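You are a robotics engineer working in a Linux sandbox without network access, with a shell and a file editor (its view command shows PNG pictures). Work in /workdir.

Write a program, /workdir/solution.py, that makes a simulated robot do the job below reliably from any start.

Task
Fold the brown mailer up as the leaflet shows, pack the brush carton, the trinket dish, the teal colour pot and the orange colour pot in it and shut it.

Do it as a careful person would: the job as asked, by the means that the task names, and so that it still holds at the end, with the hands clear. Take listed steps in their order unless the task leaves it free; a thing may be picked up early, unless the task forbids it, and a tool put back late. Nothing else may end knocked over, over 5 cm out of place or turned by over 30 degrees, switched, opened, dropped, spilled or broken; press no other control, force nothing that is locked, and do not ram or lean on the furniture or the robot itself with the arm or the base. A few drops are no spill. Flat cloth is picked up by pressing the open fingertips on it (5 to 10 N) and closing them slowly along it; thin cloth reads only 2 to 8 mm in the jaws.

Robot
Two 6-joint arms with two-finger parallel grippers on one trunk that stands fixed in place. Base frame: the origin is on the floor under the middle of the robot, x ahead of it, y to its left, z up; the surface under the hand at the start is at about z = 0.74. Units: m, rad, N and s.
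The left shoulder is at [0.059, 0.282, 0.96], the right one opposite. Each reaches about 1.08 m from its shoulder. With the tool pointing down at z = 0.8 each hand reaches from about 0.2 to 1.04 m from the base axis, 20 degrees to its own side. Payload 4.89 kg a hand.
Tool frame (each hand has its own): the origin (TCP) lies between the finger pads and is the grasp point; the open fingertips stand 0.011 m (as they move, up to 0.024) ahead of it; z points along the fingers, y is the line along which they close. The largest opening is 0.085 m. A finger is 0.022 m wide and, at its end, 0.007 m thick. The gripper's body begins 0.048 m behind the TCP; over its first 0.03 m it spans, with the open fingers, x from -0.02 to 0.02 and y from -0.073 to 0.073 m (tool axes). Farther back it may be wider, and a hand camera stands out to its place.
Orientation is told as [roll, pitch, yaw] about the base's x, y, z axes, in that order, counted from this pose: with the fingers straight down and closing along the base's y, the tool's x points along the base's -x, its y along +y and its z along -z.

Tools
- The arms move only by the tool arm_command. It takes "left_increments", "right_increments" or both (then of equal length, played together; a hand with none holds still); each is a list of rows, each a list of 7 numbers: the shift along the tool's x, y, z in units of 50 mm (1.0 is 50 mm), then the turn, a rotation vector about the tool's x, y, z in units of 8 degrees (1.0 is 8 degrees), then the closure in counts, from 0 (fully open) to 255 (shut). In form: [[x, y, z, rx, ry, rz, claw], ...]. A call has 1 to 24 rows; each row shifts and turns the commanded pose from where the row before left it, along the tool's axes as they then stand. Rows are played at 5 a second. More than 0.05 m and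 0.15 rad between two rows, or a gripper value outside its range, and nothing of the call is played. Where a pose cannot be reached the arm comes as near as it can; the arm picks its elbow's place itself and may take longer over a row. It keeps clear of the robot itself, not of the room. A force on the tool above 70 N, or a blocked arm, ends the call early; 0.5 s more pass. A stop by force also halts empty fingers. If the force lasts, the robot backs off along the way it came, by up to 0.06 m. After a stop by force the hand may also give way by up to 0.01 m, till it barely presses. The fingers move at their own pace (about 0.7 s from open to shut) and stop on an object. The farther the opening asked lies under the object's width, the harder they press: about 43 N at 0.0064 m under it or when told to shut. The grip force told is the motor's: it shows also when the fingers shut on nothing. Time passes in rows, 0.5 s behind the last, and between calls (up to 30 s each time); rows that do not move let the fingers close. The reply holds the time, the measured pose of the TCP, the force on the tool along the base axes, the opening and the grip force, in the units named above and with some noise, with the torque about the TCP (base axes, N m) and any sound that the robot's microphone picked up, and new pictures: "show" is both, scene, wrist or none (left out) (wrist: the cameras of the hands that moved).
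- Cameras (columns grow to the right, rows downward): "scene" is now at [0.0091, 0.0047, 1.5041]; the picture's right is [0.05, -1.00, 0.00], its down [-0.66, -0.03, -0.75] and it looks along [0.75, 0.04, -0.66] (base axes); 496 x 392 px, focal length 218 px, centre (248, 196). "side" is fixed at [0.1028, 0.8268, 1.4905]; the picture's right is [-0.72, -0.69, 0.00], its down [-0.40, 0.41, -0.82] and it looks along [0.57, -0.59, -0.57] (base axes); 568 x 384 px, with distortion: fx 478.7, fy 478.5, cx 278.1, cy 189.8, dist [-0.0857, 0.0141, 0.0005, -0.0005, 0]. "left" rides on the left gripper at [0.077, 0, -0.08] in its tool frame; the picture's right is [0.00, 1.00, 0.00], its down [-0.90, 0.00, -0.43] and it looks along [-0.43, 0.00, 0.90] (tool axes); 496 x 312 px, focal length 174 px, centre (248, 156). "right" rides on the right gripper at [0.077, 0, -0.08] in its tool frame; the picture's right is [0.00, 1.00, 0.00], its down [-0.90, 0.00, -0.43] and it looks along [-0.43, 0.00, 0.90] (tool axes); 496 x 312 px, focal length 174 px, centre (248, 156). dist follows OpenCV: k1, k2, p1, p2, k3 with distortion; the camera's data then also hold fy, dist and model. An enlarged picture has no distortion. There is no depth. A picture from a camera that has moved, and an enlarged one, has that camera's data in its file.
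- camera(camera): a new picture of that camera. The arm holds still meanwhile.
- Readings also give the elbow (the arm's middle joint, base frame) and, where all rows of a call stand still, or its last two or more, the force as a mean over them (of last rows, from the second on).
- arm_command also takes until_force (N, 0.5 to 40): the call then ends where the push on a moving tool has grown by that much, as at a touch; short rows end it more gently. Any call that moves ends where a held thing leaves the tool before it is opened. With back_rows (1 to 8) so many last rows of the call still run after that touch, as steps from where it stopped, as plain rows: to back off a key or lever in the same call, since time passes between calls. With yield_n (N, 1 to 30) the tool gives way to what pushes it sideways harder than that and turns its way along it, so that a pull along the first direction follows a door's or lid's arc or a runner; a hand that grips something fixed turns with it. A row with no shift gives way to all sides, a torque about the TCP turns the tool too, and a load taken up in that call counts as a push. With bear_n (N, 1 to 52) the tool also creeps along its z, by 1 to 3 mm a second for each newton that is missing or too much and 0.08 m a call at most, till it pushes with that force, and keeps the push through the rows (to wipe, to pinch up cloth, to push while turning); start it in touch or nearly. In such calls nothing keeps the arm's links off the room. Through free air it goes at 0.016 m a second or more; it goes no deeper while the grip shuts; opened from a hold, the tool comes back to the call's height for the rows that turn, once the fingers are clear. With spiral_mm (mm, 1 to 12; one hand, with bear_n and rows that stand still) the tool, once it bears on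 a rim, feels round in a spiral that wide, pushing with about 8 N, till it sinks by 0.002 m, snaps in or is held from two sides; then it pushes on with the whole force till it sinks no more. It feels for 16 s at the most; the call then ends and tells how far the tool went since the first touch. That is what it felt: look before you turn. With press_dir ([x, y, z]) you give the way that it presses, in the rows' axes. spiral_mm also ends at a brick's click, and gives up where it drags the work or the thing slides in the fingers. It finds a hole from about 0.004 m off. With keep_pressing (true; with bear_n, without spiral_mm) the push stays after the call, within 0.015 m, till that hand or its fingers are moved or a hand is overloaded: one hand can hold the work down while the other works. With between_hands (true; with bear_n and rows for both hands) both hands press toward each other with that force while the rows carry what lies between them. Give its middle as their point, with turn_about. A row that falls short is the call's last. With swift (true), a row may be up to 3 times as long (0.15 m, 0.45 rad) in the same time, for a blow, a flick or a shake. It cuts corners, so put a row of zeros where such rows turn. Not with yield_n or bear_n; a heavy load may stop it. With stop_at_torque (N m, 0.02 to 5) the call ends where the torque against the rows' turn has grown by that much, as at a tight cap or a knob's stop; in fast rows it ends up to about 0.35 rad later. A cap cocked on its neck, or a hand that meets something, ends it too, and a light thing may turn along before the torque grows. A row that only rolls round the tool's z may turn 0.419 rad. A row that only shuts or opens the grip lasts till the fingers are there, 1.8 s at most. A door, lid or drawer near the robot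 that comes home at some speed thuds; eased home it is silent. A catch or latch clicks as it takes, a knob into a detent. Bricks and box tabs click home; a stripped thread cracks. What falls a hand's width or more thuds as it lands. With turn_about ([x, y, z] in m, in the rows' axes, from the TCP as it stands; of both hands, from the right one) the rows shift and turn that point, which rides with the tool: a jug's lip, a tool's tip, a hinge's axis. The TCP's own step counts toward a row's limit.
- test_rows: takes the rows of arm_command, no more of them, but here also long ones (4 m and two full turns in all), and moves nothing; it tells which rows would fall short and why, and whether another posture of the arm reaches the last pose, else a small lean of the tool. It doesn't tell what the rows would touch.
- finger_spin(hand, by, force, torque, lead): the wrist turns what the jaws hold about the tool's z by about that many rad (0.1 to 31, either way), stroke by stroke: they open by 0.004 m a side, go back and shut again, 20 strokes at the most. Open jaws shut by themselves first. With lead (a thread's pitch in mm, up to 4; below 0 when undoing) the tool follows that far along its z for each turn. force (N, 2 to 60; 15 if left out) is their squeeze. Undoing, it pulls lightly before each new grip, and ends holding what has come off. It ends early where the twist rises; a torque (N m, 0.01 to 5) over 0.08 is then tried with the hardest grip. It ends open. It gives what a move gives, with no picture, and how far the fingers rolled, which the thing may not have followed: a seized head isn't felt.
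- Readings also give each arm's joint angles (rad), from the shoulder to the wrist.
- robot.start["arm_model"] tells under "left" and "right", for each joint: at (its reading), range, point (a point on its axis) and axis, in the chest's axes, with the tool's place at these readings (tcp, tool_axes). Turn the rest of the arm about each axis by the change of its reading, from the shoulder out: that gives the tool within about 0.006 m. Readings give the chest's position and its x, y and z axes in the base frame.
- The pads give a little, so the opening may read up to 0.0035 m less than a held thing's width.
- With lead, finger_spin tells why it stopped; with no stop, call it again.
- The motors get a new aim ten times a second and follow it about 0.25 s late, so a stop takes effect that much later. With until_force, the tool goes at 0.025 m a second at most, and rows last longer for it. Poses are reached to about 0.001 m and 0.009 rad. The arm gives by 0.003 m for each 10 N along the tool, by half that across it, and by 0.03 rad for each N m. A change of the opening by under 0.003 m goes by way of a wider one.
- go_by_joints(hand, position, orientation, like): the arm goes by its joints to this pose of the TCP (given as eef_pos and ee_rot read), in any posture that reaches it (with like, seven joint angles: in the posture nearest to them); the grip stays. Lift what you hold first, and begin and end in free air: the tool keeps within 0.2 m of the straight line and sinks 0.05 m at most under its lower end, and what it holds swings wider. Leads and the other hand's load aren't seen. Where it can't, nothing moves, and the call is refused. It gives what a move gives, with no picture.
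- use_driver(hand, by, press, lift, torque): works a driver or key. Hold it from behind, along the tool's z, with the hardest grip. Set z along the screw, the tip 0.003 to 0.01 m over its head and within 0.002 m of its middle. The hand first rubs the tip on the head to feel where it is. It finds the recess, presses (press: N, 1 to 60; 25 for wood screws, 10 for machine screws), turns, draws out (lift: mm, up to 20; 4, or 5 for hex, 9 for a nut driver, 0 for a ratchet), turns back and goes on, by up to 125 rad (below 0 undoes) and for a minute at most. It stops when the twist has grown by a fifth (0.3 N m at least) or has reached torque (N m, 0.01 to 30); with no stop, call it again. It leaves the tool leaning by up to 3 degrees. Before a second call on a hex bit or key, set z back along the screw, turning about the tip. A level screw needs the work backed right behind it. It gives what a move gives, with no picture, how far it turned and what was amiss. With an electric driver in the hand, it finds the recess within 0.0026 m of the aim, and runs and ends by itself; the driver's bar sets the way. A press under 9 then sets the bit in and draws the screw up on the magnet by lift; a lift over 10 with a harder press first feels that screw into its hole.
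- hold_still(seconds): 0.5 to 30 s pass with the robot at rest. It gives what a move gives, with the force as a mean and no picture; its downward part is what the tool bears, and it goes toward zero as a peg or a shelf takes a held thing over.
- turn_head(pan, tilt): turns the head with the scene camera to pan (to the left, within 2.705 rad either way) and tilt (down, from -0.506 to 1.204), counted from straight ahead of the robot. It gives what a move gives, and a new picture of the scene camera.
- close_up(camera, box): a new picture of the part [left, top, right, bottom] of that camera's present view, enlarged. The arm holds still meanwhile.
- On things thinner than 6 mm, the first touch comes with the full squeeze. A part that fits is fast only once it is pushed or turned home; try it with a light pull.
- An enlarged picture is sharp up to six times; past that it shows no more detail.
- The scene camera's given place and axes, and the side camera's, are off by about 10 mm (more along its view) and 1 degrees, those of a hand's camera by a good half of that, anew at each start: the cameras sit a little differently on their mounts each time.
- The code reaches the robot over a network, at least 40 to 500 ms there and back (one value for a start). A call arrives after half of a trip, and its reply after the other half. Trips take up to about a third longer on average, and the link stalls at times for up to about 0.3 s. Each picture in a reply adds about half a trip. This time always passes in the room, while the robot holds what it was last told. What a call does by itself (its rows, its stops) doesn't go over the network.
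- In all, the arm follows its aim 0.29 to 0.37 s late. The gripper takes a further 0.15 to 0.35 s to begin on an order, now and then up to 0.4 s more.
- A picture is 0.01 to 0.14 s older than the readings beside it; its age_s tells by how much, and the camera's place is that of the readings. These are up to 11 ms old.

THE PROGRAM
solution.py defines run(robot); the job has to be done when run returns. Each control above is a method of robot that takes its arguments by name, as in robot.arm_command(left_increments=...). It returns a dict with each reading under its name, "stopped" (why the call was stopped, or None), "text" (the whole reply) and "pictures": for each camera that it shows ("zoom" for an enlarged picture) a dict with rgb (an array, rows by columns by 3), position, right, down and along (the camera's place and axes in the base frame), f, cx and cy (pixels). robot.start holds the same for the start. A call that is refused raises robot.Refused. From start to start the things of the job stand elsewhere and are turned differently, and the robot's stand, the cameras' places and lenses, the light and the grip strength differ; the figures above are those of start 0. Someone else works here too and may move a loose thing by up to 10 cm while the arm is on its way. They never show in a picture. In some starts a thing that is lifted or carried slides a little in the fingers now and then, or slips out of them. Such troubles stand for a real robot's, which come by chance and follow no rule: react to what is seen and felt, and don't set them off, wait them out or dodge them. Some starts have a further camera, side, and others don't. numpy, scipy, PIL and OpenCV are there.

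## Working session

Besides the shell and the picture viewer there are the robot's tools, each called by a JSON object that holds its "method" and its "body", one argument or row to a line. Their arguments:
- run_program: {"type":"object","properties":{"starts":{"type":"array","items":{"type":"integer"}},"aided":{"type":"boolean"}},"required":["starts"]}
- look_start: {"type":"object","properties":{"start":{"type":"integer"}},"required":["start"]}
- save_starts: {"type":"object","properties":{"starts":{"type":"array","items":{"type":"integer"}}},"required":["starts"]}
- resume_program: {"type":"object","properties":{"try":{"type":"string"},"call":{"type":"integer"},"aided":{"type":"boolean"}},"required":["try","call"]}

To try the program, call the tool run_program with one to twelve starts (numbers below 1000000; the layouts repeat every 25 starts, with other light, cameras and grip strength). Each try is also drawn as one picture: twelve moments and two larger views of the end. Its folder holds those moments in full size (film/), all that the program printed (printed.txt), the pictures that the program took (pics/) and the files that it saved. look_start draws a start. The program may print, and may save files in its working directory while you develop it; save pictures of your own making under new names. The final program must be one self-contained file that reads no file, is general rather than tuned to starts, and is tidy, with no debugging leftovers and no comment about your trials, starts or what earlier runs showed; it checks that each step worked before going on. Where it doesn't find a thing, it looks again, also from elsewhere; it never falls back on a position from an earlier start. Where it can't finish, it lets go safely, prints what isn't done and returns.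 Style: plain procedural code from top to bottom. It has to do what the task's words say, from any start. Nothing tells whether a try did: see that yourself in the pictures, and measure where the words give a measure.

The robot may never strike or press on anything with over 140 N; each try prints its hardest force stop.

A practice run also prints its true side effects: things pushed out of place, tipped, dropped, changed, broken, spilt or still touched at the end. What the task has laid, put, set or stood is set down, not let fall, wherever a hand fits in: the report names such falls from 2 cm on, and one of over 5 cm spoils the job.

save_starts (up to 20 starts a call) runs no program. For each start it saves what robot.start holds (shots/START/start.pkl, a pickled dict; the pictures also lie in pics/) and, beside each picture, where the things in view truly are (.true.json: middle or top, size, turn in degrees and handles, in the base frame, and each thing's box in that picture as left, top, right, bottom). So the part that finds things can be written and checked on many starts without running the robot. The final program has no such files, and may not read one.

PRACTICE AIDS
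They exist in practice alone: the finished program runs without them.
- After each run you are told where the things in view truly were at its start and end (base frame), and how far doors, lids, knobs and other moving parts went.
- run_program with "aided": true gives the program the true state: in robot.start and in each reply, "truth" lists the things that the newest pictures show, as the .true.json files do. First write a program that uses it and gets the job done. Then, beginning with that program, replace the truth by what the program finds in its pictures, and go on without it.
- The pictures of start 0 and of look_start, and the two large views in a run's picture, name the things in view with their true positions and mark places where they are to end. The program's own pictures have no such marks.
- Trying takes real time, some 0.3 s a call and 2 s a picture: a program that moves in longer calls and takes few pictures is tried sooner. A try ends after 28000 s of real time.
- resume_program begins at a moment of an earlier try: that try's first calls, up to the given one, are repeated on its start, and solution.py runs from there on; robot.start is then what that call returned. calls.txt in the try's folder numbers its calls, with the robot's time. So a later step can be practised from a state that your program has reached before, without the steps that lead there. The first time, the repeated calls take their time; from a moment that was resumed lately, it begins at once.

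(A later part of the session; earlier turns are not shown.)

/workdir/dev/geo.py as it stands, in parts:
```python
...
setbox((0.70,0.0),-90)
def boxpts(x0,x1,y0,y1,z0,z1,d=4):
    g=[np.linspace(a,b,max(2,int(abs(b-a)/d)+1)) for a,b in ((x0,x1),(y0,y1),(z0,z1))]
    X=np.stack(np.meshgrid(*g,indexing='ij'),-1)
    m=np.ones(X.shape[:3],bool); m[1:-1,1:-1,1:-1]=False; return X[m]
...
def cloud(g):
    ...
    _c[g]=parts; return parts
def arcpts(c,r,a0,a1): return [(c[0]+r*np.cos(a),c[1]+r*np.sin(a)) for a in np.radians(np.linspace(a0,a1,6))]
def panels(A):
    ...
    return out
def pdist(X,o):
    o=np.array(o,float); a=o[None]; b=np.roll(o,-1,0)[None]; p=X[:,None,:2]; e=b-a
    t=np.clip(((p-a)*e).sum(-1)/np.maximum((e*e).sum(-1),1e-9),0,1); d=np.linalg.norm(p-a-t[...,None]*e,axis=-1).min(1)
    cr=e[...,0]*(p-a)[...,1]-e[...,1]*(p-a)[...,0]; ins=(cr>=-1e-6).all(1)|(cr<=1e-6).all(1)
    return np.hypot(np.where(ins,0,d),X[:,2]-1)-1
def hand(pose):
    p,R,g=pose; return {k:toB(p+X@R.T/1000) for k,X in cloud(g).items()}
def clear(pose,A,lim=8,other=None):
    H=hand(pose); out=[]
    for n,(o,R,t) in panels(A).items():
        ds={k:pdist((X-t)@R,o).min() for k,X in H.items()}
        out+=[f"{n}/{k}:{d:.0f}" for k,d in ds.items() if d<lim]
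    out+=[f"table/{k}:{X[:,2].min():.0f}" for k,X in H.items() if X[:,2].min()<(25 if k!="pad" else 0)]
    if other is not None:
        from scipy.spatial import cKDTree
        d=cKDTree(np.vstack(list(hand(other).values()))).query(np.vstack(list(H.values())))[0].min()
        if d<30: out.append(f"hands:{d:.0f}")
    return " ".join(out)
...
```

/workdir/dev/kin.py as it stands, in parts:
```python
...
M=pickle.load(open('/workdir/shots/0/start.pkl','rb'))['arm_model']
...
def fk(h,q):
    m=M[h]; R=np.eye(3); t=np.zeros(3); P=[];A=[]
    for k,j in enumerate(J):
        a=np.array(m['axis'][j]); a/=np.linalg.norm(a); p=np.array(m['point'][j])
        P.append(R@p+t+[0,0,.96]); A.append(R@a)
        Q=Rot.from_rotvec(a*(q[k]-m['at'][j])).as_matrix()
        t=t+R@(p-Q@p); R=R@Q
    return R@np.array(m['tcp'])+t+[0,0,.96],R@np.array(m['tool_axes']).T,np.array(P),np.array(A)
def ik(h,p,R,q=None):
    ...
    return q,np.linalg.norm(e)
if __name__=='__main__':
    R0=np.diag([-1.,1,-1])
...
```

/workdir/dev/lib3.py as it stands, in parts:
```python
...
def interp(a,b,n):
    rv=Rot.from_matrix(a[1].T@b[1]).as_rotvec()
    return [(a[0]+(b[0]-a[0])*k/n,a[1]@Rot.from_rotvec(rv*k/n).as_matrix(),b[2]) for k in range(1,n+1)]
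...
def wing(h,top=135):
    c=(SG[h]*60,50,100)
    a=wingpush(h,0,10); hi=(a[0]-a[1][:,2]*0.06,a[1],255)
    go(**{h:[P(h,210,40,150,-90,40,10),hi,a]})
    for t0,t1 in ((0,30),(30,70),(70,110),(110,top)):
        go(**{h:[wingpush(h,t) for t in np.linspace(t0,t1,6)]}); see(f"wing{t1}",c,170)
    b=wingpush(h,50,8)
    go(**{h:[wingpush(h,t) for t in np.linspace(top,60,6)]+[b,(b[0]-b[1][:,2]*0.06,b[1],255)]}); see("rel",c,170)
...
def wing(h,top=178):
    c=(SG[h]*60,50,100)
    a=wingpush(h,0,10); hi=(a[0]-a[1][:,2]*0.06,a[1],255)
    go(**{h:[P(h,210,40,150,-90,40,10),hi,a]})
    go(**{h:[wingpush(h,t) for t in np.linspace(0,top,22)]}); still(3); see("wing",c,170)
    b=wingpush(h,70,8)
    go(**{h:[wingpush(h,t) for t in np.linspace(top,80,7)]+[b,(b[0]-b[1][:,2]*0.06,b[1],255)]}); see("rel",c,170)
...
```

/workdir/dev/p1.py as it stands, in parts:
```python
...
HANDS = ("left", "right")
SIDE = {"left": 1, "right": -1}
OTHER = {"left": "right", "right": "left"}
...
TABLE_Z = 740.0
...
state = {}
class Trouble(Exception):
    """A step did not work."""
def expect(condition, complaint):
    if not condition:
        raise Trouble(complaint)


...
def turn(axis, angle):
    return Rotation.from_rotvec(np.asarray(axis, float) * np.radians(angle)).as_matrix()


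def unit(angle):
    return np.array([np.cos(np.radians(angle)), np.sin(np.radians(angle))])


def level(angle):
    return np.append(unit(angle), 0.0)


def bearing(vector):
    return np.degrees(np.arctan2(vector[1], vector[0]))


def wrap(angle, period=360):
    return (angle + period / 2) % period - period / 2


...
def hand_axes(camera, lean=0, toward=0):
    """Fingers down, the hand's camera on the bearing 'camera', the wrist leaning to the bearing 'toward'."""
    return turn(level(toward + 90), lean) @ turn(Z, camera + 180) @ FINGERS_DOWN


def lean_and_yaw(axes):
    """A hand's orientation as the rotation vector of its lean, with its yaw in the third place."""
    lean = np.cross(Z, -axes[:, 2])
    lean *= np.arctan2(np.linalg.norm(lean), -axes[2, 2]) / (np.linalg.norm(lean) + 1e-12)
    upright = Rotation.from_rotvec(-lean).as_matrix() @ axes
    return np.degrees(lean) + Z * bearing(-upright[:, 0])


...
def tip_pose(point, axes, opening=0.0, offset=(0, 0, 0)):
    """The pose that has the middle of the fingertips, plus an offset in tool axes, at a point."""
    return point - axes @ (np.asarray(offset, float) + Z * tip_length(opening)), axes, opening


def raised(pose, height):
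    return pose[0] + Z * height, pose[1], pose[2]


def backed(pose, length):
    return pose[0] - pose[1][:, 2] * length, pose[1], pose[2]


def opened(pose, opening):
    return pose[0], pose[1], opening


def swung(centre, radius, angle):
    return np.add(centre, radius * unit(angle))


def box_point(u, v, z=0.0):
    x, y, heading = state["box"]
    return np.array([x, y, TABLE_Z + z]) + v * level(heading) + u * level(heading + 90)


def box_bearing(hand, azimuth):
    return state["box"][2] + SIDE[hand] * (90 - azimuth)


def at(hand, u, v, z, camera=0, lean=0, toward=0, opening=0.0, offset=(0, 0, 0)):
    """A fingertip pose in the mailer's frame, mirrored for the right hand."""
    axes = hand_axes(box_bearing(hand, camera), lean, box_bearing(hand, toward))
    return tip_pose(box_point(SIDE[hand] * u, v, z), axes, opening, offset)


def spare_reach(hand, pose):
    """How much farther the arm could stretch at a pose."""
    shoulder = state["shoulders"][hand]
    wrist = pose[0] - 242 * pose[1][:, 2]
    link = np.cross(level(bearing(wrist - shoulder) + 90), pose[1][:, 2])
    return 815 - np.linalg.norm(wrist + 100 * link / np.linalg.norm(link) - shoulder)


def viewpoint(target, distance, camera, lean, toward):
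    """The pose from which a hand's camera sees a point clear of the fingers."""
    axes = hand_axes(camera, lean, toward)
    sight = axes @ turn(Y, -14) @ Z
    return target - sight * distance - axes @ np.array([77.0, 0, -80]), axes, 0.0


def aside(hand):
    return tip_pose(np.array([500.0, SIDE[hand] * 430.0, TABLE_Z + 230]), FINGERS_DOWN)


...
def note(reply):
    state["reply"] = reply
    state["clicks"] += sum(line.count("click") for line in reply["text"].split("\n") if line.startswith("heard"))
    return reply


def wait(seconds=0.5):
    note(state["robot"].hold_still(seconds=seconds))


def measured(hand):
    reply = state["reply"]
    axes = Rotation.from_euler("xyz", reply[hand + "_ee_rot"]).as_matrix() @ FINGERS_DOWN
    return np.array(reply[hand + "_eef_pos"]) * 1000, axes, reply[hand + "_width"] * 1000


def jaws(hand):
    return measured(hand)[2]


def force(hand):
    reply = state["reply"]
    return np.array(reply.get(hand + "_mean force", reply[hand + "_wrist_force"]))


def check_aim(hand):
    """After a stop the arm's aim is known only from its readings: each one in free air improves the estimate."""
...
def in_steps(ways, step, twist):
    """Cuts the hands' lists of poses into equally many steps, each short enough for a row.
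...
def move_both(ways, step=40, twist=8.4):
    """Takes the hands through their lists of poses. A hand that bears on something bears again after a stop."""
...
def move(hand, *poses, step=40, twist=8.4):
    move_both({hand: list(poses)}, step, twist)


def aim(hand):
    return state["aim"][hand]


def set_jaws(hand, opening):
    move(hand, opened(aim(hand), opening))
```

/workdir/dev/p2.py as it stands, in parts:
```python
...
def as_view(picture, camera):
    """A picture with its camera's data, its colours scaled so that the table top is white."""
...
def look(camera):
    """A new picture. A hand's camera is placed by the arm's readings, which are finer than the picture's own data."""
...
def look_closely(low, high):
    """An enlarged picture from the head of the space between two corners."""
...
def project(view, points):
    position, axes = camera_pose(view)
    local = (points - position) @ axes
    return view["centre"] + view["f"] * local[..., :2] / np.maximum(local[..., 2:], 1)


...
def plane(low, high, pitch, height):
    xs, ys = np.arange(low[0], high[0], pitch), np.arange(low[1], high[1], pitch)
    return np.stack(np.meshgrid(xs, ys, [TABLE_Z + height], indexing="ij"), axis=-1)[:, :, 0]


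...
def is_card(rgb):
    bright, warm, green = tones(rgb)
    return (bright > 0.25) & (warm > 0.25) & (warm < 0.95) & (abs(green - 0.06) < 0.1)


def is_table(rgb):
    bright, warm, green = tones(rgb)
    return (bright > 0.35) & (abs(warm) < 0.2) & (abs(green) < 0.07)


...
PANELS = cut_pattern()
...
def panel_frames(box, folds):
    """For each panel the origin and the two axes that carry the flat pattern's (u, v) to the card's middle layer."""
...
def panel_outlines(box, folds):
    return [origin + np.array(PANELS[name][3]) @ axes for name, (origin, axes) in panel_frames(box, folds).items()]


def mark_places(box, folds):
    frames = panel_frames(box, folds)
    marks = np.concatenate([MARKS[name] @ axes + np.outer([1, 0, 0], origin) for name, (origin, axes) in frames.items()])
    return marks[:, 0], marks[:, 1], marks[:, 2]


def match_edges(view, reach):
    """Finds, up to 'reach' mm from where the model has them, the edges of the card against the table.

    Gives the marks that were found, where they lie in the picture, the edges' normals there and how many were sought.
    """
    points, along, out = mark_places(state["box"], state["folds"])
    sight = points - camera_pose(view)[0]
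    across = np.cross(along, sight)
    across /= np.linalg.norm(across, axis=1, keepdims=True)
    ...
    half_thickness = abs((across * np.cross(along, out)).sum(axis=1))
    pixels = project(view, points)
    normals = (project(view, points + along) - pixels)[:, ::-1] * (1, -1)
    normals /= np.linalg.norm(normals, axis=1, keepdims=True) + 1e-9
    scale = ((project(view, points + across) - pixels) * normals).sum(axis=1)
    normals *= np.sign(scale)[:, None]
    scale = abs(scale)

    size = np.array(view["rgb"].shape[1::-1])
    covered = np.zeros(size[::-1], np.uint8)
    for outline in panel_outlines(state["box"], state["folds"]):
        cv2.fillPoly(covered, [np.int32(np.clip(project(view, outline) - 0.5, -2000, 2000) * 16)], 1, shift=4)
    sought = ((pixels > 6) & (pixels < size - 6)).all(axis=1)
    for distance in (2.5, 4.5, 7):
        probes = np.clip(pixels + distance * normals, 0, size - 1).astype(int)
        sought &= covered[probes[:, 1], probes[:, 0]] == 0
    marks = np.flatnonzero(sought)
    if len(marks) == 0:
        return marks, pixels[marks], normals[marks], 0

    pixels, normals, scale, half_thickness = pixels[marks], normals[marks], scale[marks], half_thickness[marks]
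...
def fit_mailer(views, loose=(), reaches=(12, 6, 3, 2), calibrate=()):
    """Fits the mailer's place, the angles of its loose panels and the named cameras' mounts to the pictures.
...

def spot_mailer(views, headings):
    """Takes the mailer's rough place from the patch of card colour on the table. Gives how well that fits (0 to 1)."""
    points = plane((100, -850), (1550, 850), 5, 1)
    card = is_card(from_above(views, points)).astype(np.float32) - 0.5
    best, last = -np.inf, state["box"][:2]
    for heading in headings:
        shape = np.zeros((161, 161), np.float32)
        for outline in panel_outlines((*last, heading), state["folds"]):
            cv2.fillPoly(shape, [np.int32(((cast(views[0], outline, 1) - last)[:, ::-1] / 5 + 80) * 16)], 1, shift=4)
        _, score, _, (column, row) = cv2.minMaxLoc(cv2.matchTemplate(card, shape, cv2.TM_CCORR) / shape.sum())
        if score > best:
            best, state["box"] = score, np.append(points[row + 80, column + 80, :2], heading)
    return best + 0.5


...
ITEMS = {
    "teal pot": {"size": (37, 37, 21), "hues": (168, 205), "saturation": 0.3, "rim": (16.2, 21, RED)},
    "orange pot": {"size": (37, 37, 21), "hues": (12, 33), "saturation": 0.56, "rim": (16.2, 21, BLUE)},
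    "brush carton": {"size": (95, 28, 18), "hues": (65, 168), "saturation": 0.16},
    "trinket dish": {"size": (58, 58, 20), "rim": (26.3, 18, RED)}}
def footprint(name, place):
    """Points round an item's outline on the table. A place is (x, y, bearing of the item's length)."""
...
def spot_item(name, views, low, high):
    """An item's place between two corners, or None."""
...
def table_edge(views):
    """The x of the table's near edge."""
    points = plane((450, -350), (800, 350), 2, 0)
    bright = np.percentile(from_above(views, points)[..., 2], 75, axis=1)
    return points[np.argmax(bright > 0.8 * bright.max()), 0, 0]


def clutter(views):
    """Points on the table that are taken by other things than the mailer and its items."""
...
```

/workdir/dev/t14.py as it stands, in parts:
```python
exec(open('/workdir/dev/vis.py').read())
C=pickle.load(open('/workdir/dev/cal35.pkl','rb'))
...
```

View /workdir/shots/9/pics/000_scene.png

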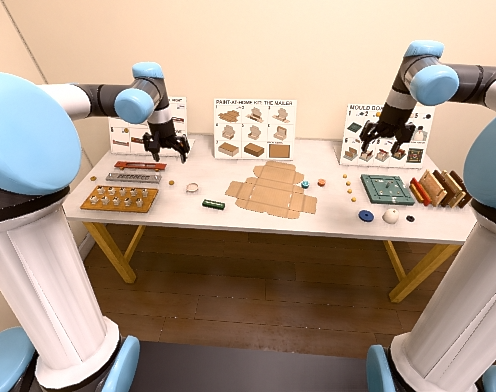

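```bash
cd /workdir; python - <<'E'
s=open('dev/p2.py').read()
s=s.replace('''    size = np.array(view["rgb"].shape[1::-1])
    covered = np.zeros(size[::-1], np.uint8)
    for outline in panel_outlines(state["box"], state["folds"]):
        cv2.fillPoly(covered, [np.int32(np.clip(project(view, outline) - 0.5, -2000, 2000) * 16)], 1, shift=4)
''','''    size = np.array(view["rgb"].shape[1::-1])
    covered = cover(view, panel_outlines(state["box"], state["folds"]))
''')
s=s.replace('''def match_edges(view, reach):''','''def cover(view, outlines):
    """The pixels of a picture that some panels fill."""
    covered = np.zeros(view["rgb"].shape[:2], np.uint8)
    for outline in outlines:
        cv2.fillPoly(covered, [np.int32(np.clip(project(view, outline) - 0.5, -2000, 2000) * 16)], 1, shift=4)
    return covered


def match_edges(view, reach):''')
s=s.replace('''def spot_mailer(views, headings):''','''def swing_panels(views, names):
    """Sets each named panel to the angle at which the model covers most card and least table, the nearest where that is unclear."""
    evidence = [is_card(view["rgb"]).astype(np.float32) - is_table(view["rgb"]) for view in views]
    for name in names:
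        angles = np.arange(-30, 150, 6)
        scores = -3.0 * abs(angles - state["folds"][name])
        for k, angle in enumerate(angles):
            outlines = panel_outlines(state["box"], {**state["folds"], name: angle})
            scores[k] += sum((cover(view, outlines) * card).sum() for view, card in zip(views, evidence))
        state["folds"][name] = angles[scores.argmax()]


def spot_mailer(views, headings):''')
open('dev/p2.py','w').write(s)
s=open('dev/p1.py').read()
s=s.replace('''def viewpoint(target''','''def within_reach(hand, point, camera):
    """The most upright axes with which a hand's fingertips reach a point; it leans toward its shoulder."""
    options = [hand_axes(camera, lean, bearing(state["shoulders"][hand] - point)) for lean in range(46)]
    return next((axes for axes in options if spare_reach(hand, tip_pose(point, axes)) > 8), options[-1])


def tip_extent(axes, direction):
    """How far the shut fingertips stand out from their middle in a direction."""
    return 11 * abs(direction @ axes[:, 0]) + 7 * abs(direction @ axes[:, 1])


def ready(hand):
    """Beside the box and clear of its flaps, with the camera seeing it from the side."""
    return at(hand, 230, -25, 150, -90, 10, 0)


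def viewpoint(target''')
s+='''

def rest(*hands):
    move_both({hand: [ready(hand)] for hand in hands})
    for hand in hands:
        check_aim(hand)


def step_aside():
    move_both({hand: [aside(hand)] for hand in HANDS})
'''
open('dev/p1.py','w').write(s)
E
cat > dev/p3.py <<'E'


# ---------------------------------------------------------------- keeping track

def table_views():
    return [look_closely((540, y - 200, TABLE_Z), (1120, y + 200, TABLE_Z)) for y in (330, 0, -330)]


def mailer_views():
    corners = np.concatenate(panel_outlines(state["box"], state["folds"]))
    return [look_closely(corners.min(axis=0) - (25, 25, 0), corners.max(axis=0) + 25)] + [look(hand) for hand in HANDS]


def observe(expected=None):
    """Brings the model of the mailer up to date, measuring the panels whose expected angles are given. Gives how far it has moved."""
    loose = list(expected or {})
    state["folds"].update(expected or {})
    last = state["box"]
    for search in (False, True):
        if search:
            spot_mailer(table_views(), last[2] + np.arange(-60, 61, 4))
        views = mailer_views()
        if loose:
            fit_mailer(views, loose, (12, 6))
            swing_panels(views, loose)
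        if fit_mailer(views, loose) > 0.3:
            return np.linalg.norm((state["box"] - last) * (1, 1, 2))
    state["box"] = last
    raise Trouble("the mailer cannot be made out")


def calibrate():
    """Finds the blank and, from its outline as seen from many sides, how the three cameras sit on their mounts."""
    step_aside()
    views = table_views()
    expect(spot_mailer(views, range(-180, 180, 5)) > 0.75, "no flat mailer is in sight")
    fit_mailer(views, reaches=(20, 12, 6))
    for hand in HANDS:
        side = SIDE[hand]
        for distance, camera, lean, toward in ((380, 180, 15, 180), (240, 180 + side * 55, 35, side * 110),
                                               (330, side * 90, 20, side * 130), (300, side * 35, 35, side * 160)):
            move(hand, viewpoint(box_point(0, 60), distance, camera, lean, toward))
            wait()
            views.append(look(hand))
        move(hand, aside(hand))
    share = fit_mailer(views, reaches=(30, 20, 12, 6, 3, 2), calibrate=("scene",) + HANDS)
    expect(share > 0.5 and observe() < 5, "the pictures of the blank do not agree")
    state["edge"] = table_edge(views[:3])


def survey(names):
    """Finds the named items from the head or, failing that, with a hand's camera."""
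    step_aside()
    views = table_views()
    low, high = (state["edge"], -560), (1090, 560)
    for name in names:
        place = spot_item(name, views, low, high)
        for hand, y in (("left", 330), ("right", -330), ("left", 0)):
            if place is None:
                move(hand, viewpoint(np.array([830, y, TABLE_Z]), 380, 180, 25, 180))
                wait()
                place = spot_item(name, [look(hand)], low, high)
                move(hand, aside(hand))
        expect(place is not None, f"the {name} is not in sight")
        state["items"][name] = place
    return views


# ---------------------------------------------------------------- picking and placing

def obstacles(name):
    others = [footprint(other, place) for other, place in state["items"].items() if other != name]
    return cKDTree(np.concatenate([state["clutter"]] + others))


def finger_room(name, place, camera, others):
    """How far the open fingers stay from other things when they stand on either side of an item."""
    across = ITEMS[name]["size"][1] / 2 + 14
    corners = [place[:2] + along * unit(camera) + side * across * unit(camera + 90) for along in (-11, 0, 11) for side in (-1, 1)]
    return others.query(corners)[0].min() - 4


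def grip_pose(name, point, axes, up=Z):
    """The pose that holds an item which has the middle of its underside at a point."""
    return tip_pose(point + up * PACKING[name]["grip"], axes, ITEMS[name]["size"][1])


def choose_grip(name, place, for_packing):
    """The best pose to pick an item up in, or None. For packing the hand must lean as it will need to in the box."""
    hand, pitch = PACKING[name]["hand"], PACKING[name]["pitch"]
    point, others = np.append(place[:2], TABLE_Z), obstacles(name)
    length, width, _ = ITEMS[name]["size"]
    options = []
    for camera in np.arange(60, 301, 15) if length == width else (place[2] + np.array([0, 180])) % 360:
        axes = hand_axes(camera, pitch, camera) if for_packing else within_reach(hand, point, camera)
        pose, room = grip_pose(name, point, axes), finger_room(name, place, camera, others)
        if 35 < camera < 325 and room > 3 and spare_reach(hand, pose) > 5:
            options.append((min(room, 15) - 60 * abs(axes[2, 1]) - abs(camera - 180) / 30, pose))
    return max(options, key=lambda option: option[0], default=(0, None))[1]


def pick(name, for_packing):
    """Picks an item up, after a close look from just above it. Gives the pose in which it was gripped."""
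    hand, width = PACKING[name]["hand"], ITEMS[name]["size"][1]
    for glance in range(4):
        last = state["items"][name]
        grip = choose_grip(name, last, for_packing)
        expect(grip is not None, f"the {name} cannot be gripped where it is")
        over = opened(raised(grip, 50), width + 20)
        move(hand, *[raised(over, 60)] * (glance == 0), over)
        place = spot_item(name, [look(hand)], last[:2] - 110, last[:2] + 110)
        expect(place is not None, f"the {name} is not where it was")
        state["items"][name] = place
        if np.linalg.norm(place[:2] - last[:2]) < 5 and abs(wrap(place[2] - last[2], 180)) < 6:
            break
    else:
        raise Trouble(f"the {name} does not lie still")

    grip = grip_pose(name, np.append(place[:2], TABLE_Z), turn(Z, wrap(place[2] - last[2], 180)) @ grip[1])
    move(hand, opened(raised(grip, 22), width + 20), opened(grip, width + 20), step=12)
    set_jaws(hand, width - 8)
    expect(abs(jaws(hand) - width) < 4.5, f"the fingers have missed the {name}")
    state["carried"] = name
    return aim(hand)


def put_down(name, pose):
    hand, width = PACKING[name]["hand"], ITEMS[name]["size"][1]
    move(hand, opened(raised(pose, 12), width - 8), step=20)
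    move(hand, opened(pose, width - 8), step=4)
    expect(jaws(hand) > width - 6, f"the {name} has slipped out")
    state["carried"] = None
    set_jaws(hand, jaws(hand) + 9)
    move(hand, raised(aim(hand), 25), step=15)


# ---------------------------------------------------------------- making room

def choose_home():
    """The box is folded at the table's near edge, its lid away from the robot, as far from other things as need be."""
    x = state["edge"] + 62
    beside = state["clutter"][state["clutter"][:, 0] < x + 290, 1]
    y = max(range(-40, 41, 10), key=lambda y: abs(beside - y).min(initial=380) - abs(y) / 2)
    state["home"] = np.array([x, y, 0.0])


def course():
    """The places that the blank passes on its way home: straight to where there is room to turn, then round."""
    x, y, _ = state["home"]
    heading = wrap(state["box"][2])
    turning = [(x + np.interp(abs(angle), [0, 45], [50, 88]), y, angle) for angle in np.linspace(heading, 0, 2 + int(abs(heading) / 4))]
    middles = np.concatenate([np.linspace((*box_point(0, 50)[:2], heading), turning[0], 8), turning[1:]])
    return [np.append(middle[:2] - 50 * unit(middle[2]), middle[2]) for middle in middles]


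def needed_ground():
    """Points that the blank sweeps over on its way home, or that the hands need for folding it there."""
    x, y, _ = state["home"]
    swept = [mark_places(box, {})[0][:, :2] for box in course()]
    return cKDTree(np.concatenate(swept + [plane((x - 70, y - 250), (x + 275, y + 251), 10, 0)[..., :2].reshape(-1, 2)]))


def parking_place(name, ground, margin):
    """The nearest free place from which an item can be packed later."""
    here, others = state["items"][name], obstacles(name)
    xs = np.arange(state["edge"] + ITEMS[name]["size"][0] / 2 + 20, 900, 10)
    places = [np.array([x, SIDE[PACKING[name]["hand"]] * y, 0]) for x in xs for y in range(220, 480, 10)]
    for place in sorted(places, key=lambda place: np.linalg.norm(place[:2] - here[:2])):
        outline = footprint(name, place)
        if (ground.query(outline)[0].min() > margin and others.query(outline)[0].min() > margin
                and finger_room(name, place, 180, others) > 8 and choose_grip(name, place, True) is not None):
            return place
    return None


def park(name, ground):
    """Moves an item out of the way, low over the table."""
    hand = PACKING[name]["hand"]
    place = next((place for margin in (32, 24) if (place := parking_place(name, ground, margin)) is not None), None)
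    expect(place is not None, f"there is no free place for the {name}")
    grip = pick(name, False)
    down = grip_pose(name, np.append(place[:2], TABLE_Z + 1), turn(Z, 180 - bearing(grip[1][:, 1]) - 90) @ grip[1])
    move(hand, raised(grip, 35), opened(raised(down, 35), grip[2]), step=20)
    put_down(name, down)
    state["items"][name] = place
    move(hand, raised(aim(hand), 90))


def make_room():
    """Parks the items that are in the way or too far off to be packed from where they lie."""
    for _ in range(4):
        state["clutter"] = clutter(survey(ITEMS))
        observe()
        choose_home()
        ground = needed_ground()
        awkward = [name for name, place in state["items"].items()
                   if ground.query(footprint(name, place))[0].min() < 16 or choose_grip(name, place, True) is None]
        if not awkward:
            return
        for name in awkward:
            if choose_grip(name, state["items"][name], False) is not None:
                move(OTHER[PACKING[name]["hand"]], aside(OTHER[PACKING[name]["hand"]]))
                park(name, ground)
    raise Trouble("the table cannot be cleared")


def in_notch(hand, box, notch, camera, height):
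    """A fingertip in the blank's left (1) or right (-1) notch, between the back ear and the wing."""
    point = np.append(box[:2] + 117 * unit(box[2]) + notch * 121 * unit(box[2] + 90), TABLE_Z + height)
    axes = within_reach(hand, point, box[2] + camera)
    return tip_pose(point + Z * tip_extent(axes, Z), axes)


def bring_home():
    """Steers the flat blank over the table with a fingertip in each of its notches; half way round, the hands change over."""
    for _ in range(5):
        error = state["box"] - state["home"]
        heading = wrap(error[2])
        if abs(error[0]) < 10 and abs(error[1]) < 20 and abs(heading) < 6:
            return
        crossed = abs(heading) > 105
        notch = {hand: -SIDE[hand] if crossed else SIDE[hand] for hand in HANDS}
        camera = 90 if heading > 0 else -90

        def ways(boxes, height):
            return {hand: [in_notch(hand, box, notch[hand], camera, height) for box in boxes] for hand in HANDS}

        move_both(ways([state["box"]], 110))
        move_both(ways([state["box"]], 30))
        if observe() > 5:
            continue
        boxes = [box for box in course() if abs(box[2]) > 87 or not crossed]
        move_both(ways(boxes[:1], 10), step=10)
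        move_both(ways(boxes[:1], -0.5), step=3)
        expect(all(measured(hand)[0][2] < aim(hand)[0][2] + 4 for hand in HANDS), "a finger has missed its notch")
        move_both(ways(boxes, -0.5), step=10)
        move_both(ways(boxes[-1:], 110))
        state["box"] = boxes[-1]
        observe()
    raise Trouble("the blank does not follow the fingers")
E
cat > dev/p4.py <<'E'


# ---------------------------------------------------------------- folding the tray

def pin(hand, u, v, camera, lean, toward, depth=10):
    """Pins the mailer to the table with shut fingertips."""
    move(hand, at(hand, u, v, 18, camera, lean, toward))
    move(hand, at(hand, u, v, 1 - depth, camera, lean, toward), step=6)
    expect(8 < force(hand)[2] < 60, "the mailer is not held down")


def approach(way):
    """Takes the hands along poses that depend on the mailer's place, and follows if it has moved meanwhile."""
    move_both(way())
    for _ in range(3):
        if observe() < 5:
            return
        move_both({hand: poses[-1:] for hand, poses in way().items()})
    raise Trouble("the mailer does not lie still")


def pin_base(hand):
    approach(lambda: {hand: [at(hand, 25, -2, 130, -45, 15, -20)]})
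    pin(hand, 25, -2, -45, 15, -20)


def unpin(hand):
    move(hand, raised(aim(hand), 135))
    rest(hand)


def is_near(name, angle, tolerance):
    return abs(state["folds"][name] - angle) <= tolerance


def behind_front_wall(angle, u, radius=42, lean=0):
    return at("right", u, *swung((-56, 0), radius, 180 - angle), -90, lean, -90, offset=(-11, 0, 0))


def raise_front_wall():
    """The front wall lies over the table's edge: a slanted finger lifts it and folds it well past upright, as it springs back."""
    approach(lambda: {"left": [at("left", 15, 25, 110, 0, 25, 20)], "right": [at("right", 30, -150, 110, -90, 20, -90)]})
    pin("left", 15, 25, 0, 25, 20)
    move("right", behind_front_wall(20, 30, 85, 35), behind_front_wall(-12, 30, 68, 35))
    move("right", *[behind_front_wall(angle, np.interp(angle, [40, 110], [30, 50]), np.interp(angle, [-12, 15, 50], [52, 48, 42]),
                                      np.interp(angle, [30, 80], [35, 0])) for angle in np.linspace(-12, 150, 24)], step=8)
    wait(3)
    move("right", *[behind_front_wall(angle, 50) for angle in range(140, 70, -15)], at("right", 50, -100, 110, -90))
    move("left", raised(aim("left"), 110))
    rest(*HANDS)
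    observe({"front wall": 84, "left front ear": -10, "right front ear": -10})
    expect(is_near("front wall", 88, 22), "the front wall does not stand")


def lifting_base(angle, opening=0):
    """The right hand holding the front wall while the base swings up about the back crease."""
    lean = angle * 30 / 63
    v, z = swung((56, 0), 114, 180 - angle) + 12 * unit(90 - lean)
    return at("right", 50, v, z, 0, lean, 90, opening)


def behind_lid(angle):
    """The right fingertips under the lid, sliding in toward the back wall as both swing up."""
    stages = [20, 90, 105, 120, 135, 145, 160]
    radius = np.interp(angle, stages, [172, 170, 160, 120, 72, 46, 42])
    lean = np.interp(angle, stages, [65, 60, 50, 35, 20, 10, 5])
    u = np.interp(angle, stages, [65, 65, 62, 55, 45, 35, 30])
    out = unit(angle - 90)
    v, z = swung((56, 0), radius, angle) + out * (1 + 11 * abs(out[0]) + 7 * abs(out[1]) * np.sin(np.radians(lean)))
    return at("right", u, v, z, -90, lean, 0)


def crease_back_wall():
    """Nothing gets under the flat lid, so the back wall is pinned and the base swung up instead: the lid then lifts off the table."""
    approach(lambda: {"right": [at("right", 50, -57, 100, opening=35)]})
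    move("right", at("right", 50, -57, 13, opening=35), step=20)
    set_jaws("right", 0)
    expect(1 < jaws("right") < 6, "the fingers have missed the front wall")
    state["box"] = state["home"]
    move("right", lifting_base(0), step=10)
    approach(lambda: {"left": [at("left", 60, 82, 100, 0, 25, 0)]})
    pin("left", 60, 82, 0, 25, 0, depth=7)
    move("right", *[lifting_base(angle) for angle in range(7, 64, 7)])
    wait(1)
    move("right", *[lifting_base(angle) for angle in range(56, 27, -7)])
    move("left", raised(aim("left"), 30), at("left", 150, 60, 90, 0, 25, 0))
    move_both({"right": [lifting_base(angle) for angle in (21, 14, 7, 0)], "left": [at("left", 130, -5, 60, 0, 35, 0)]})
    set_jaws("right", 28)
    move("right", at("right", 50, -58, 100, opening=28))
    move("left", raised(aim("left"), 70))
    rest(*HANDS)
    observe({"back wall": 22, "lid": 0})
    expect(state["folds"]["back wall"] > 15, "the lid has not lifted off the table")


def raise_back_wall():
    """Swings the lid and the back wall far over the base, then does the front wall again, so that both stay upright."""
    approach(lambda: {"left": [at("left", 130, -5, 100, 0, 35, 0)]})
    pin("left", 130, -5, 0, 35, 0, depth=7)
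    move("right", at("right", 200, 60, 130, -90, 10, 0), at("right", 160, 225, 90, -90, 50, 0), at("right", 110, 225, 42, -90, 65, 0))
    move("right", at("right", 65, 222, 42, -90, 65, 0), step=20)
    move("right", *[behind_lid(angle) for angle in [*range(20, 91, 7), *np.arange(96, 160, 4.5)]])
    wait(8)
    move("right", *[behind_lid(angle) for angle in range(150, 69, -10)], at("right", 200, 150, 170, -90, 40, 0), ready("right"))
    move("right", at("right", 40, -110, 130, -90), at("right", 40, -100, 45, -90))
    move("right", *[behind_front_wall(angle, 40) for angle in np.linspace(70, 159, 13)])
    wait(8)
    move("right", *[behind_front_wall(angle, 40) for angle in range(150, 70, -15)], at("right", 40, -100, 110, -90))
    move("left", raised(aim("left"), 110))
    rest(*HANDS)
    observe({"back wall": 92, "lid": 0, "front wall": 93, **{f"{hand} {end} ear": -20 for hand in HANDS for end in ("front", "back")}})
    expect(is_near("back wall", 93, 10) and is_near("front wall", 93, 10), "the front and back walls do not stand upright")


def behind_flap(hand, hinge, end, radius, z, angle, lean, toward, gap=0):
    """Shut fingertips on the outer face of an upright flap that is turned in by an angle, at the front (-1) or back (1) end."""
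    out = unit(end * (90 - angle))
    axes = at(hand, 0, 0, 0, -90, lean, toward)[1]
    u, v = swung(hinge, radius, -end * angle) + out * (1 + gap + tip_extent(axes, level(box_bearing(hand, bearing(out)))))
    return at(hand, u, v, z, -90, lean, toward)


def behind_ear(hand, end, angle, gap=0):
    toward = end * np.interp(angle, [-35, 0, 45, 90, 165], [55, 30, 10, -5, -25] if end < 0 else [48, 25, 3, -10, -25])
    lean = 40 if end < 0 else np.interp(angle, [60, 110], [48, 40])
    return behind_flap(hand, (88.3, end * 57), end, 33, 12, angle, lean, toward, gap)


def fold_ears(hand):
    """Turns the two ears of one side in, far enough for them to spring back to square."""
    pin_base(OTHER[hand])
    for end in (1, -1):
        start, finish = behind_ear(hand, end, -30, 10), behind_ear(hand, end, 75, 5)
        move(hand, raised(start, 100), raised(start, 20), start)
        move(hand, *[behind_ear(hand, end, angle) for angle in np.linspace(-30, 168, 21)])
        wait(1)
        move(hand, *[behind_ear(hand, end, angle) for angle in np.linspace(168, 85, 6)], finish, backed(finish, 60), raised(backed(finish, 60), 60))
    rest(hand)
    unpin(OTHER[hand])
    ears = [f"{hand} front ear", f"{hand} back ear"]
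    observe(dict.fromkeys(ears, 90))
    expect(all(state["folds"][name] > 55 for name in ears), f"the {hand} ears have not turned in")


def crease_side(hand):
    """Wedges the edge of the flat side flap off the table, so that a finger can get under it."""
    def at_edge(u, z):
        return at(hand, u, 0, z, offset=(-11, 0, 0))

    move(hand, at_edge(218, 100), at_edge(214, 20))
    move(hand, at_edge(213, 6), at_edge(212, -1), at_edge(197, -1), step=3)
    move(hand, *[at_edge(*swung((147.5, -1), 49.5, angle)) for angle in [1.5, 3, 4.5, *np.arange(6, 53, 2.5)]])
    move(hand, at_edge(190, 46), at_edge(222, 45))
    rest(hand)
    observe({f"{hand} inner wall": 18})
    expect(state["folds"][f"{hand} inner wall"] > 10, f"the {hand} side flap has not lifted")


def roll_side(hand):
    """Raises the outer wall, tips the inner wall over the ears and presses the two creases between them."""
    def under(u, z, lean):
        return at(hand, u, -10, z, 0, lean, 0, offset=(-11, 0, 0))

    move(hand, under(218, 100, 15), under(218, 40, 15))
    move(hand, under(214, 11, 22), under(197, 11, 22), step=10)
    move(hand, *[under(*swung((90.8, 1), np.interp(angle, [10, 40], [103, 95]), angle), np.interp(angle, [10, 60], [25, 35]))
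                 for angle in range(10, 91, 8)])
    move(hand, *[under(*swung((90, 60), radius, angle), lean) for angle, radius, lean in ((105, 33, 35), (120, 30, 35), (135, 26, 35), (148, 20, 32))])
    move(hand, at(hand, 88, -10, 62, 0, 30, 0), step=3)
    move(hand, *[at(hand, u, -10, z, 0, lean, 0) for u, z, lean in ((88, 58, 30), (86.9, 54, 25), (86.9, 51, 15), (87.5, 49, 5), (88, 46, 0))],
         step=2, twist=4)
    move(hand, at(hand, 88, -10, 66, 0, 10, 0), at(hand, 120, -10, 85, 0, 20, 0), at(hand, 170, -10, 90, 0, 20, 0), step=15)


def close_side(hand):
    """Takes the sprung double wall between the fingers, stands it up and squeezes it shut over the ears."""
    def astride(u, z, lean, opening):
        return at(hand, u, 0, z, -90, lean, 0, opening, (0, SIDE[hand] * opening / 2, 0))

    move(hand, astride(185, 70, 30, 38), astride(170, 42, 35, 38))
    move(hand, astride(92.5, 45, 35, 38), step=10)
    move(hand, astride(92.5, 38, 25, 36), astride(92.5, 28, 12, 32), astride(92.3, 20, 0, 24), step=4, twist=4)
    for opening in (16, 10, 6, 2):
        move(hand, astride(min(92.3, 88.5 + opening / 2), 14, 0, opening), step=3)
    thickness = jaws(hand)
    move(hand, astride(105, 16, 0, 33))
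    move(hand, astride(105, 25, 0, 70))
    move(hand, raised(aim(hand), 80))
    expect(4 < thickness < 12, f"the {hand} wall has not closed over the ears")


def lock_side(hand):
    """Presses on the double wall until its two tabs click into the base."""
    move(hand, at(hand, 88.5, -10, 105))
    state["clicks"] = 0
    for v in (-10, 15, -25):
        move(hand, at(hand, 88.5, v, 62), step=15)
        move(hand, at(hand, 88.5, v, 51), step=2)
        move(hand, at(hand, 88.5, v, 70))
        if state["clicks"] >= 2:
            break
    move(hand, raised(aim(hand), 60))


def fold_side(hand):
    pin_base(OTHER[hand])
    crease_side(hand)
    roll_side(hand)
    close_side(hand)
    lock_side(hand)
    rest(hand)
    unpin(OTHER[hand])
    state["folds"].update({f"{hand} {panel}": 90 for panel in ("wall top", "inner wall", "front ear", "back ear")})
    observe({f"{hand} outer wall": 90, "back wall": 90, "lid": state["folds"]["lid"]})
    expect(is_near(f"{hand} outer wall", 90, 8), f"the {hand} wall has not locked")
E
cat > dev/p5.py <<'E'


# ---------------------------------------------------------------- packing

# Each item is gripped this high over its underside, the wrist pitched toward the hand's camera. In the box it is tilted
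# about its lower edge, so that the hand's knuckles stay clear of the nearest wall.
PACKING = {
    "teal pot": {"hand": "right", "grip": 10, "pitch": 15, "spot": (52, 21), "camera": -90, "tilt": 18, "toward": 180},
    "orange pot": {"hand": "right", "grip": 10, "pitch": 15, "spot": (52, -21), "camera": -90, "tilt": 18, "toward": 180},
    "brush carton": {"hand": "left", "grip": 8, "pitch": 0, "spot": (21, 34), "camera": 0, "tilt": 24, "toward": -90},
    "trinket dish": {"hand": "left", "grip": 7, "pitch": 10, "spot": (18, -13), "camera": -90, "tilt": 0, "toward": 0}}


def pose_in_box(name):
    plan, half = PACKING[name], ITEMS[name]["size"][1] / 2
    hand, (u, v) = plan["hand"], plan["spot"]
    camera, toward = box_bearing(hand, plan["camera"]), box_bearing(hand, plan["toward"])
    tilt = turn(level(toward + 90), plan["tilt"])
    underside = box_point(SIDE[hand] * u, v, 3) + half * (level(toward) - tilt @ level(toward))
    return grip_pose(name, underside, tilt @ hand_axes(camera, plan["pitch"], camera), tilt @ Z)


def look_inside(hand):
    """The places of the items that lie in the box."""
    move(hand, at(hand, 70, -28, 130, 180, 20, 0))
    wait()
    view = look(hand)
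    middle = box_point(0, 0)[:2]
    places = {name: spot_item(name, [view], middle - (55, 85), middle + (55, 85)) for name in ITEMS}
    return {name: place for name, place in places.items() if place is not None}


def pack(name):
    hand, (u, v) = PACKING[name]["hand"], PACKING[name]["spot"]
    grip = pick(name, True)
    move(hand, raised(grip, 40), opened(at(hand, 215, -25, 90, PACKING[name]["camera"], 15, -90), grip[2]), step=25)
    observe()
    down = pose_in_box(name)
    above = box_point(SIDE[hand] * u / 2, min(v, 0) - 10, 115), down[1], grip[2]
    move(hand, above, opened(raised(down, 50), grip[2]), step=25)
    put_down(name, down)
    move(hand, opened(above, aim(hand)[2]), step=20)
    inside = look_inside(hand)
    rest(hand)
    expect(name in inside, f"the {name} is not in the box")
    del state["items"][name]


# ---------------------------------------------------------------- shutting

def hold_front_wall(hand):
    def astride(height):
        return backed(opened(at(hand, 46, -58.5, 36, 0, 25, -9), 24), height)

    approach(lambda: {hand: [astride(110)]})
    move(hand, astride(30), astride(0), step=25)
    set_jaws(hand, 0)
    expect(1 < jaws(hand) < 6, "the fingers have missed the front wall")


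def release_front_wall(hand):
    set_jaws(hand, 24)
    move(hand, backed(aim(hand), 50), opened(at(hand, 150, -70, 125, 0, 25, -9), 24))


def behind_wing(hand, angle, gap=0):
    return behind_flap(hand, (82.2, 62), 1, 36, 88, angle, 50, np.interp(angle, [0, 45, 90, 175], [25, 3, -10, -35]), gap)


def fold_wing(hand):
    """Turns a wing flat against the upright lid, so that it springs back to a little past square and will pass inside the wall."""
    hold_front_wall(OTHER[hand])
    start, finish = behind_wing(hand, 0, 10), behind_wing(hand, 70, 8)
    move(hand, at(hand, 210, 40, 150, -90, 40, 10), backed(start, 40), start)
    move(hand, *[behind_wing(hand, angle) for angle in np.linspace(0, 178, 22)])
    wait(3)
    move(hand, *[behind_wing(hand, angle) for angle in np.linspace(178, 80, 7)], finish, backed(finish, 60))
    release_front_wall(OTHER[hand])
    rest(*HANDS)
    observe({f"{hand} wing": 95, "lid": state["folds"]["lid"]})
    expect(state["folds"][f"{hand} wing"] > 75, f"the {hand} wing has not turned in")


def lid_edge(lid):
    """(v, z) of the crease between the lid and its tuck flap."""
    return swung((59.8, 55.3), 109.4, 90 + lid)


def on_tuck_flap(lid, tuck, opening=0, radius=22):
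    return opened(at("right", 35, *swung(lid_edge(lid), radius, 90 + lid + tuck), 0, lid + tuck, -90), opening)


def astride_lid(lid, tuck, down_flap, down_lid, lean=None, opening=None):
    """One right fingertip outside the tuck flap and the other on the lid, each so far from the crease between them."""
    near = swung(lid_edge(lid), down_flap, 90 + lid + tuck) + unit(lid + tuck)
    far = swung(lid_edge(lid), down_lid, lid - 90) + unit(lid)
    if lean is None:
        lean, opening = bearing(far - near), np.linalg.norm(far - near)
    return at("right", 0, *swung(near, opening / 2, lean), 0, lean, -90, opening)


def fold_tuck_flap():
    hold_front_wall("left")
    move("right", at("right", 170, 20, 260, 0, 10, 0), at("right", 35, 50, 270, opening=40), on_tuck_flap(-4, 4, 40, 85), on_tuck_flap(-4, 4, 40))
    set_jaws("right", 0)
    expect(1 < jaws("right") < 6, "the fingers have missed the tuck flap")
    move("right", *[on_tuck_flap(np.interp(angle, [0, 105], [-4, -14]), angle) for angle in np.linspace(5, 105, 15)])
    wait(1)
    move("right", *[on_tuck_flap(np.interp(angle, [55, 105], [-4, -14]), angle) for angle in np.linspace(98, 57, 7)])
    set_jaws("right", 40)
    move("right", on_tuck_flap(-4, 57, 40, 80))
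    state["folds"]["tuck flap"] = 53


def shut_lid():
    """Brings the lid down with its tuck flap held in, the left hand standing behind the box so that it cannot slide off."""
    start = astride_lid(-5, 55, 24, 0, 0, 70)
    move("right", raised(start, 50), raised(start, 12))
    move("right", astride_lid(-3, 70, 28, 0, 0, 70), astride_lid(0, 92, 32, 0, 0, 70), step=10)
    release_front_wall("left")
    move("right", astride_lid(15, 92, 33, 0, -5, 65), astride_lid(30, 92, 33, 0, -15, 60), step=10)
    behind = [at("left", 150, 100, 90, -60, 50, 30), at("left", 15, 90, 26, -60, 50, 30)]
    move("left", at("left", 200, 0, 130, -30, 35, 10), *behind)
    move("left", at("left", 10, 70, 24, -60, 50, 30), step=6)
    for stage in ((40, 93, 33, 42), (50, 96, 31, 41), (60, 100, 29, 39), (66, 100, 27, 38), (71, 98, 24, 36), (76, 96, 19, 34)):
        move("right", astride_lid(*stage), step=10)
    set_jaws("right", 60)
    move("right", raised(aim("right"), 60))
    move("left", *behind[::-1])
    rest(*HANDS)
    state["folds"]["tuck flap"] = 92
    observe({"lid": 76})
    expect(state["folds"]["lid"] > 66, "the tuck flap has not gone in")


def press_lid():
    approach(lambda: {"right": [at("right", 0, -35, 125, -45)]})
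    move("right", at("right", 0, -35, 95, -45), at("right", 0, -35, 58, -45), step=5)
    wait(3)
    move("right", at("right", 0, -35, 125, -45), step=10)
    rest("right")
    observe({"lid": 90})
    expect(is_near("lid", 90, 5), "the lid does not stay shut")


# ---------------------------------------------------------------- the job

def begin(robot):
    state.update(robot=robot, clicks=0, carried=None, seats={}, folds={}, items={}, box=np.array([800.0, 0, 0]))
    state["mounts"] = {camera: np.zeros(6) for camera in ("scene",) + HANDS}
    state["head view"] = as_view(robot.start["pictures"]["scene"], "scene")
    note(robot.start)
    state["aim"] = {hand: measured(hand) for hand in HANDS}
    state["readings since stop"] = dict.fromkeys(HANDS, 1000)
    chest = np.array(robot.start["chest position"])
    state["shoulders"] = {hand: (chest + robot.start["arm_model"][hand]["point"][1]) * 1000 for hand in HANDS}


JOB = [(calibrate,), (make_room,), (bring_home,), (raise_front_wall,), (crease_back_wall,), (raise_back_wall,),
       (fold_ears, "right"), (fold_ears, "left"), (fold_side, "left"), (fold_side, "right"), *[(pack, name) for name in PACKING],
       (fold_wing, "left"), (fold_wing, "right"), (fold_tuck_flap,), (shut_lid,), (press_lid,), (step_aside,)]


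def run(robot):
    begin(robot)
    for step, *arguments in JOB:
        step(*arguments)
E
cat dev/p[0-9]*.py > /tmp/s.py; python -m pyflakes /tmp/s.py 2>&1 | head; python -c "
exec(open('/tmp/s.py').read()); print(len(JOB))"; python -V
```

```text
python3.13: No module named pyflakes
20
Python 3.13.15
```

```bash
cd /workdir; python - <<'E'
s=open('dev/p3.py').read()
s=s.replace("turn(Z, 180 - bearing(grip[1][:, 1]) - 90) @ grip[1]","turn(Z, -lean_and_yaw(grip[1])[2]) @ grip[1]")
open('dev/p3.py','w').write(s)
E
cat > dev/dry.py <<'E'
import sys,glob,inspect; sys.path.insert(0,'/workdir/dev')
import kin,pickle
for f in sorted(glob.glob('/workdir/dev/p[0-9]*.py')): exec(open(f).read())
np.set_printoptions(precision=0,suppress=True,linewidth=200)
LOG=[]; Q={}
def capsules(h):
    x,R,P,A=kin.fk(h,Q[h]); P=P*1000; x=x*1000
    el=P[2]; w1=P[3]; w2=P[4]; w3=P[5]; seg=lambda a,b,r:np.c_[np.linspace(a,b,12),np.full(12,r)]
    fl=x-R[:,2]*80
    return np.vstack([seg(w2+(el-w1)*0+(w1-w2)*0,w1,58),seg(el+(w2-w1)*0.9*0,w1,45),seg(w2,w3,52),seg(w3,fl,42),seg(fl,x,28),seg(fl+R[:,0]*50-R[:,2]*10,fl+R[:,0]*80-R[:,2]*10,22)])
def move_both(ways,step=40,twist=8.4):
    steps=in_steps(ways,step,twist); fr=[f for f in inspect.stack(0)[1:] if f.function not in('move','set_jaws','rest','approach','pin')][0]
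    for k in range(len(next(iter(steps.values())))):
        e={}
        for h,p in steps.items():
            q,err=kin.ik(h,p[k][0]/1000,p[k][1],Q[h]); Q[h]=q; state['aim'][h]=p[k]; e[h]=(err*1000,spare_reach(h,p[k]))
        a,b=capsules('left'),capsules('right'); d=(np.linalg.norm(a[:,None,:3]-b[None,:,:3],axis=-1)-a[:,None,3]-b[None,:,3]).min()
        for h in e: LOG.append((fr.function,fr.lineno,h,*e[h],d,Q[h].copy()))
def observe(expected=None): state['folds'].update(expected or {}); return 0
def expect(c,m): pass
def wait(s=0): pass
def check_aim(h): pass
def measured(h): return state['aim'][h]
def force(h): return np.zeros(3)
def look(c): return None
def spot_item(name,*a): return state['items'].get(name)
def setup(box):
    LOG.clear(); state.update(clicks=2,carried=None,folds={},items={},box=np.array(box,float),home=np.array(box,float),clutter=np.array([[0.,0]]),edge=box[0]-62)
    state['shoulders']={h:(np.array(kin.M[h]['point'][1])+[0,0,.96])*1000 for h in HANDS}; state['aim']={h:aside(h) for h in HANDS}
    for h in HANDS: Q[h]=kin.ik(h,aside(h)[0]/1000,aside(h)[1])[0]
def report(tag):
    out={}
    for f,l,h,err,sp,d,q in LOG:
        if err>0.5 or sp<5 or d<15:
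            o=out.setdefault((f,l,h[0]),[0,999,999]); o[:]=max(o[0],err),min(o[1],sp),min(o[2],d)
    print(tag,len(LOG),' '.join(f"{f}:{l}{h}{np.array(o)}" for (f,l,h),o in out.items()))
if __name__=='__main__':
    for box in ((657,0,0),(707,0,0),(712,40,2),(712,-40,-2),(652,40,0)):
        setup(box); state['items']={"teal pot":np.array([800,-320,0.]),"orange pot":np.array([720,-320,0.]),"brush carton":np.array([720,320,0.]),"trinket dish":np.array([850,330,0.])}
        for step,*a in JOB[3:]: step(*a)
        report(box)
    E=np.array([(l[3],l[4]) for l in LOG]); print('min spare with ok ik',E[E[:,0]<0.2,1].min())
E
time python dev/dry.py
```

```text
(657, 0, 0) 1750 
(707, 0, 0) 1741 fold_ears:134r[  5. -11. 130.] fold_ears:134l[  5.   3. 137.]
(712, 40, 2) 1746 crease_back_wall:83r[24. 26. 94.] fold_ears:134r[191. -27. 100.] fold_ears:135r[ 47.  -9. 119.]
(712, -40, -2) 1744 fold_ears:134r[  0.  -8. 130.] fold_ears:134l[191. -13. 100.] fold_ears:135l[ 47.   6. 119.]
(652, 40, 0) 1752 
min spare with ok ik 42.3074764980679
real	0m13.136s
user	0m13.078s
sys	0m0.077s
```

```bash
cd /workdir; cat > dev/geo2.py <<'E'
exec(open('/workdir/dev/dry.py').read().split("if __name__")[0])
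_g=open('/workdir/dev/geo.py').read()
def tiplen(g): return float(np.interp(g,[0,64,128,192,255],[10.8,17.5,21.5,23.5,23.9]))
exec(_g[_g.index('def boxpts'):_g.index('def arcpts')]); exec(_g[_g.index('def pdist'):_g.index('def hand(')])
def parts(pose): return {k:pose[0]+X_@pose[1].T for k,X_ in cloud(round(255*(1-pose[2]/85))).items()}
def clear(pose,folds,lim=8,skip=()):
    H=parts(pose); out=[]
    for n,(o,ax) in panel_frames(state['box'],folds).items():
        R=np.stack([ax[0],ax[1],np.cross(ax[0],ax[1])],1)
        for k,P in H.items():
            d=pdist((P-o)@R+[0,0,1],cv2.convexHull(np.float32(PANELS[n][3]))[:,0]).min()
            if d<lim and (n,k) not in skip: out.append(f"{n}/{k}:{d:.0f}")
    out+=[f"table/{k}:{P[:,2].min()-740:.0f}" for k,P in H.items() if P[:,2].min()-740<(15 if k!="pad" else 0)]
    return " ".join(out)
E
cat > dev/t15.py <<'E'
exec(open('/workdir/dev/geo2.py').read())
setup((712,40,0)); h='right'
for ang,gap in ((-30,10),(-20,0),(0,0)):
  for lean,tow in ((48,45),(40,45),(48,35),(40,35),(40,25),(48,25),(32,40),(35,30)):
    p=behind_flap(h,(88.3,57),1,33,12,ang,lean,tow,gap)
    print(ang,lean,tow,round(spare_reach(h,p)),clear(p,{'back wall':90,'front wall':90,'right back ear':max(ang,-25)}))
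E
python dev/t15.py
```

```text
-30 48 45 -8 table/link:13
-30 40 45 15 
-30 48 35 25 table/link:14
-30 40 35 44 
-30 40 25 74 
-30 48 25 61 table/link:15
-30 32 40 49 right wing/cam:7
-30 35 30 68 
-20 48 45 5 right back ear/pad:1 right back ear/link:5 table/link:13
-20 40 45 29 right back ear/pad:1 right back ear/link:4
-20 48 35 38 right back ear/pad:1 right back ear/link:3 table/link:14
-20 40 35 57 right back ear/pad:1 right back ear/link:2
-20 40 25 88 right back ear/pad:1 right back ear/link:-0
-20 48 25 74 right back ear/pad:1 right back ear/link:1 table/link:15
-20 32 40 63 right back ear/pad:1 right back ear/link:2
-20 35 30 82 right back ear/pad:1 right back ear/link:1
0 48 45 18 right back ear/pad:1 table/link:13
0 40 45 42 right back ear/pad:1 right back ear/link:8
0 48 35 50 right back ear/pad:1 right back ear/link:7 table/link:14
0 40 35 70 right back ear/pad:1 right back ear/link:6
0 40 25 100 right back ear/pad:1 right back ear/link:5
0 48 25 86 right back ear/pad:1 right back ear/link:5 table/link:15
0 32 40 76 right back ear/pad:1 right back ear/link:6
0 35 30 94 right back ear/pad:1 right back ear/link:5
```

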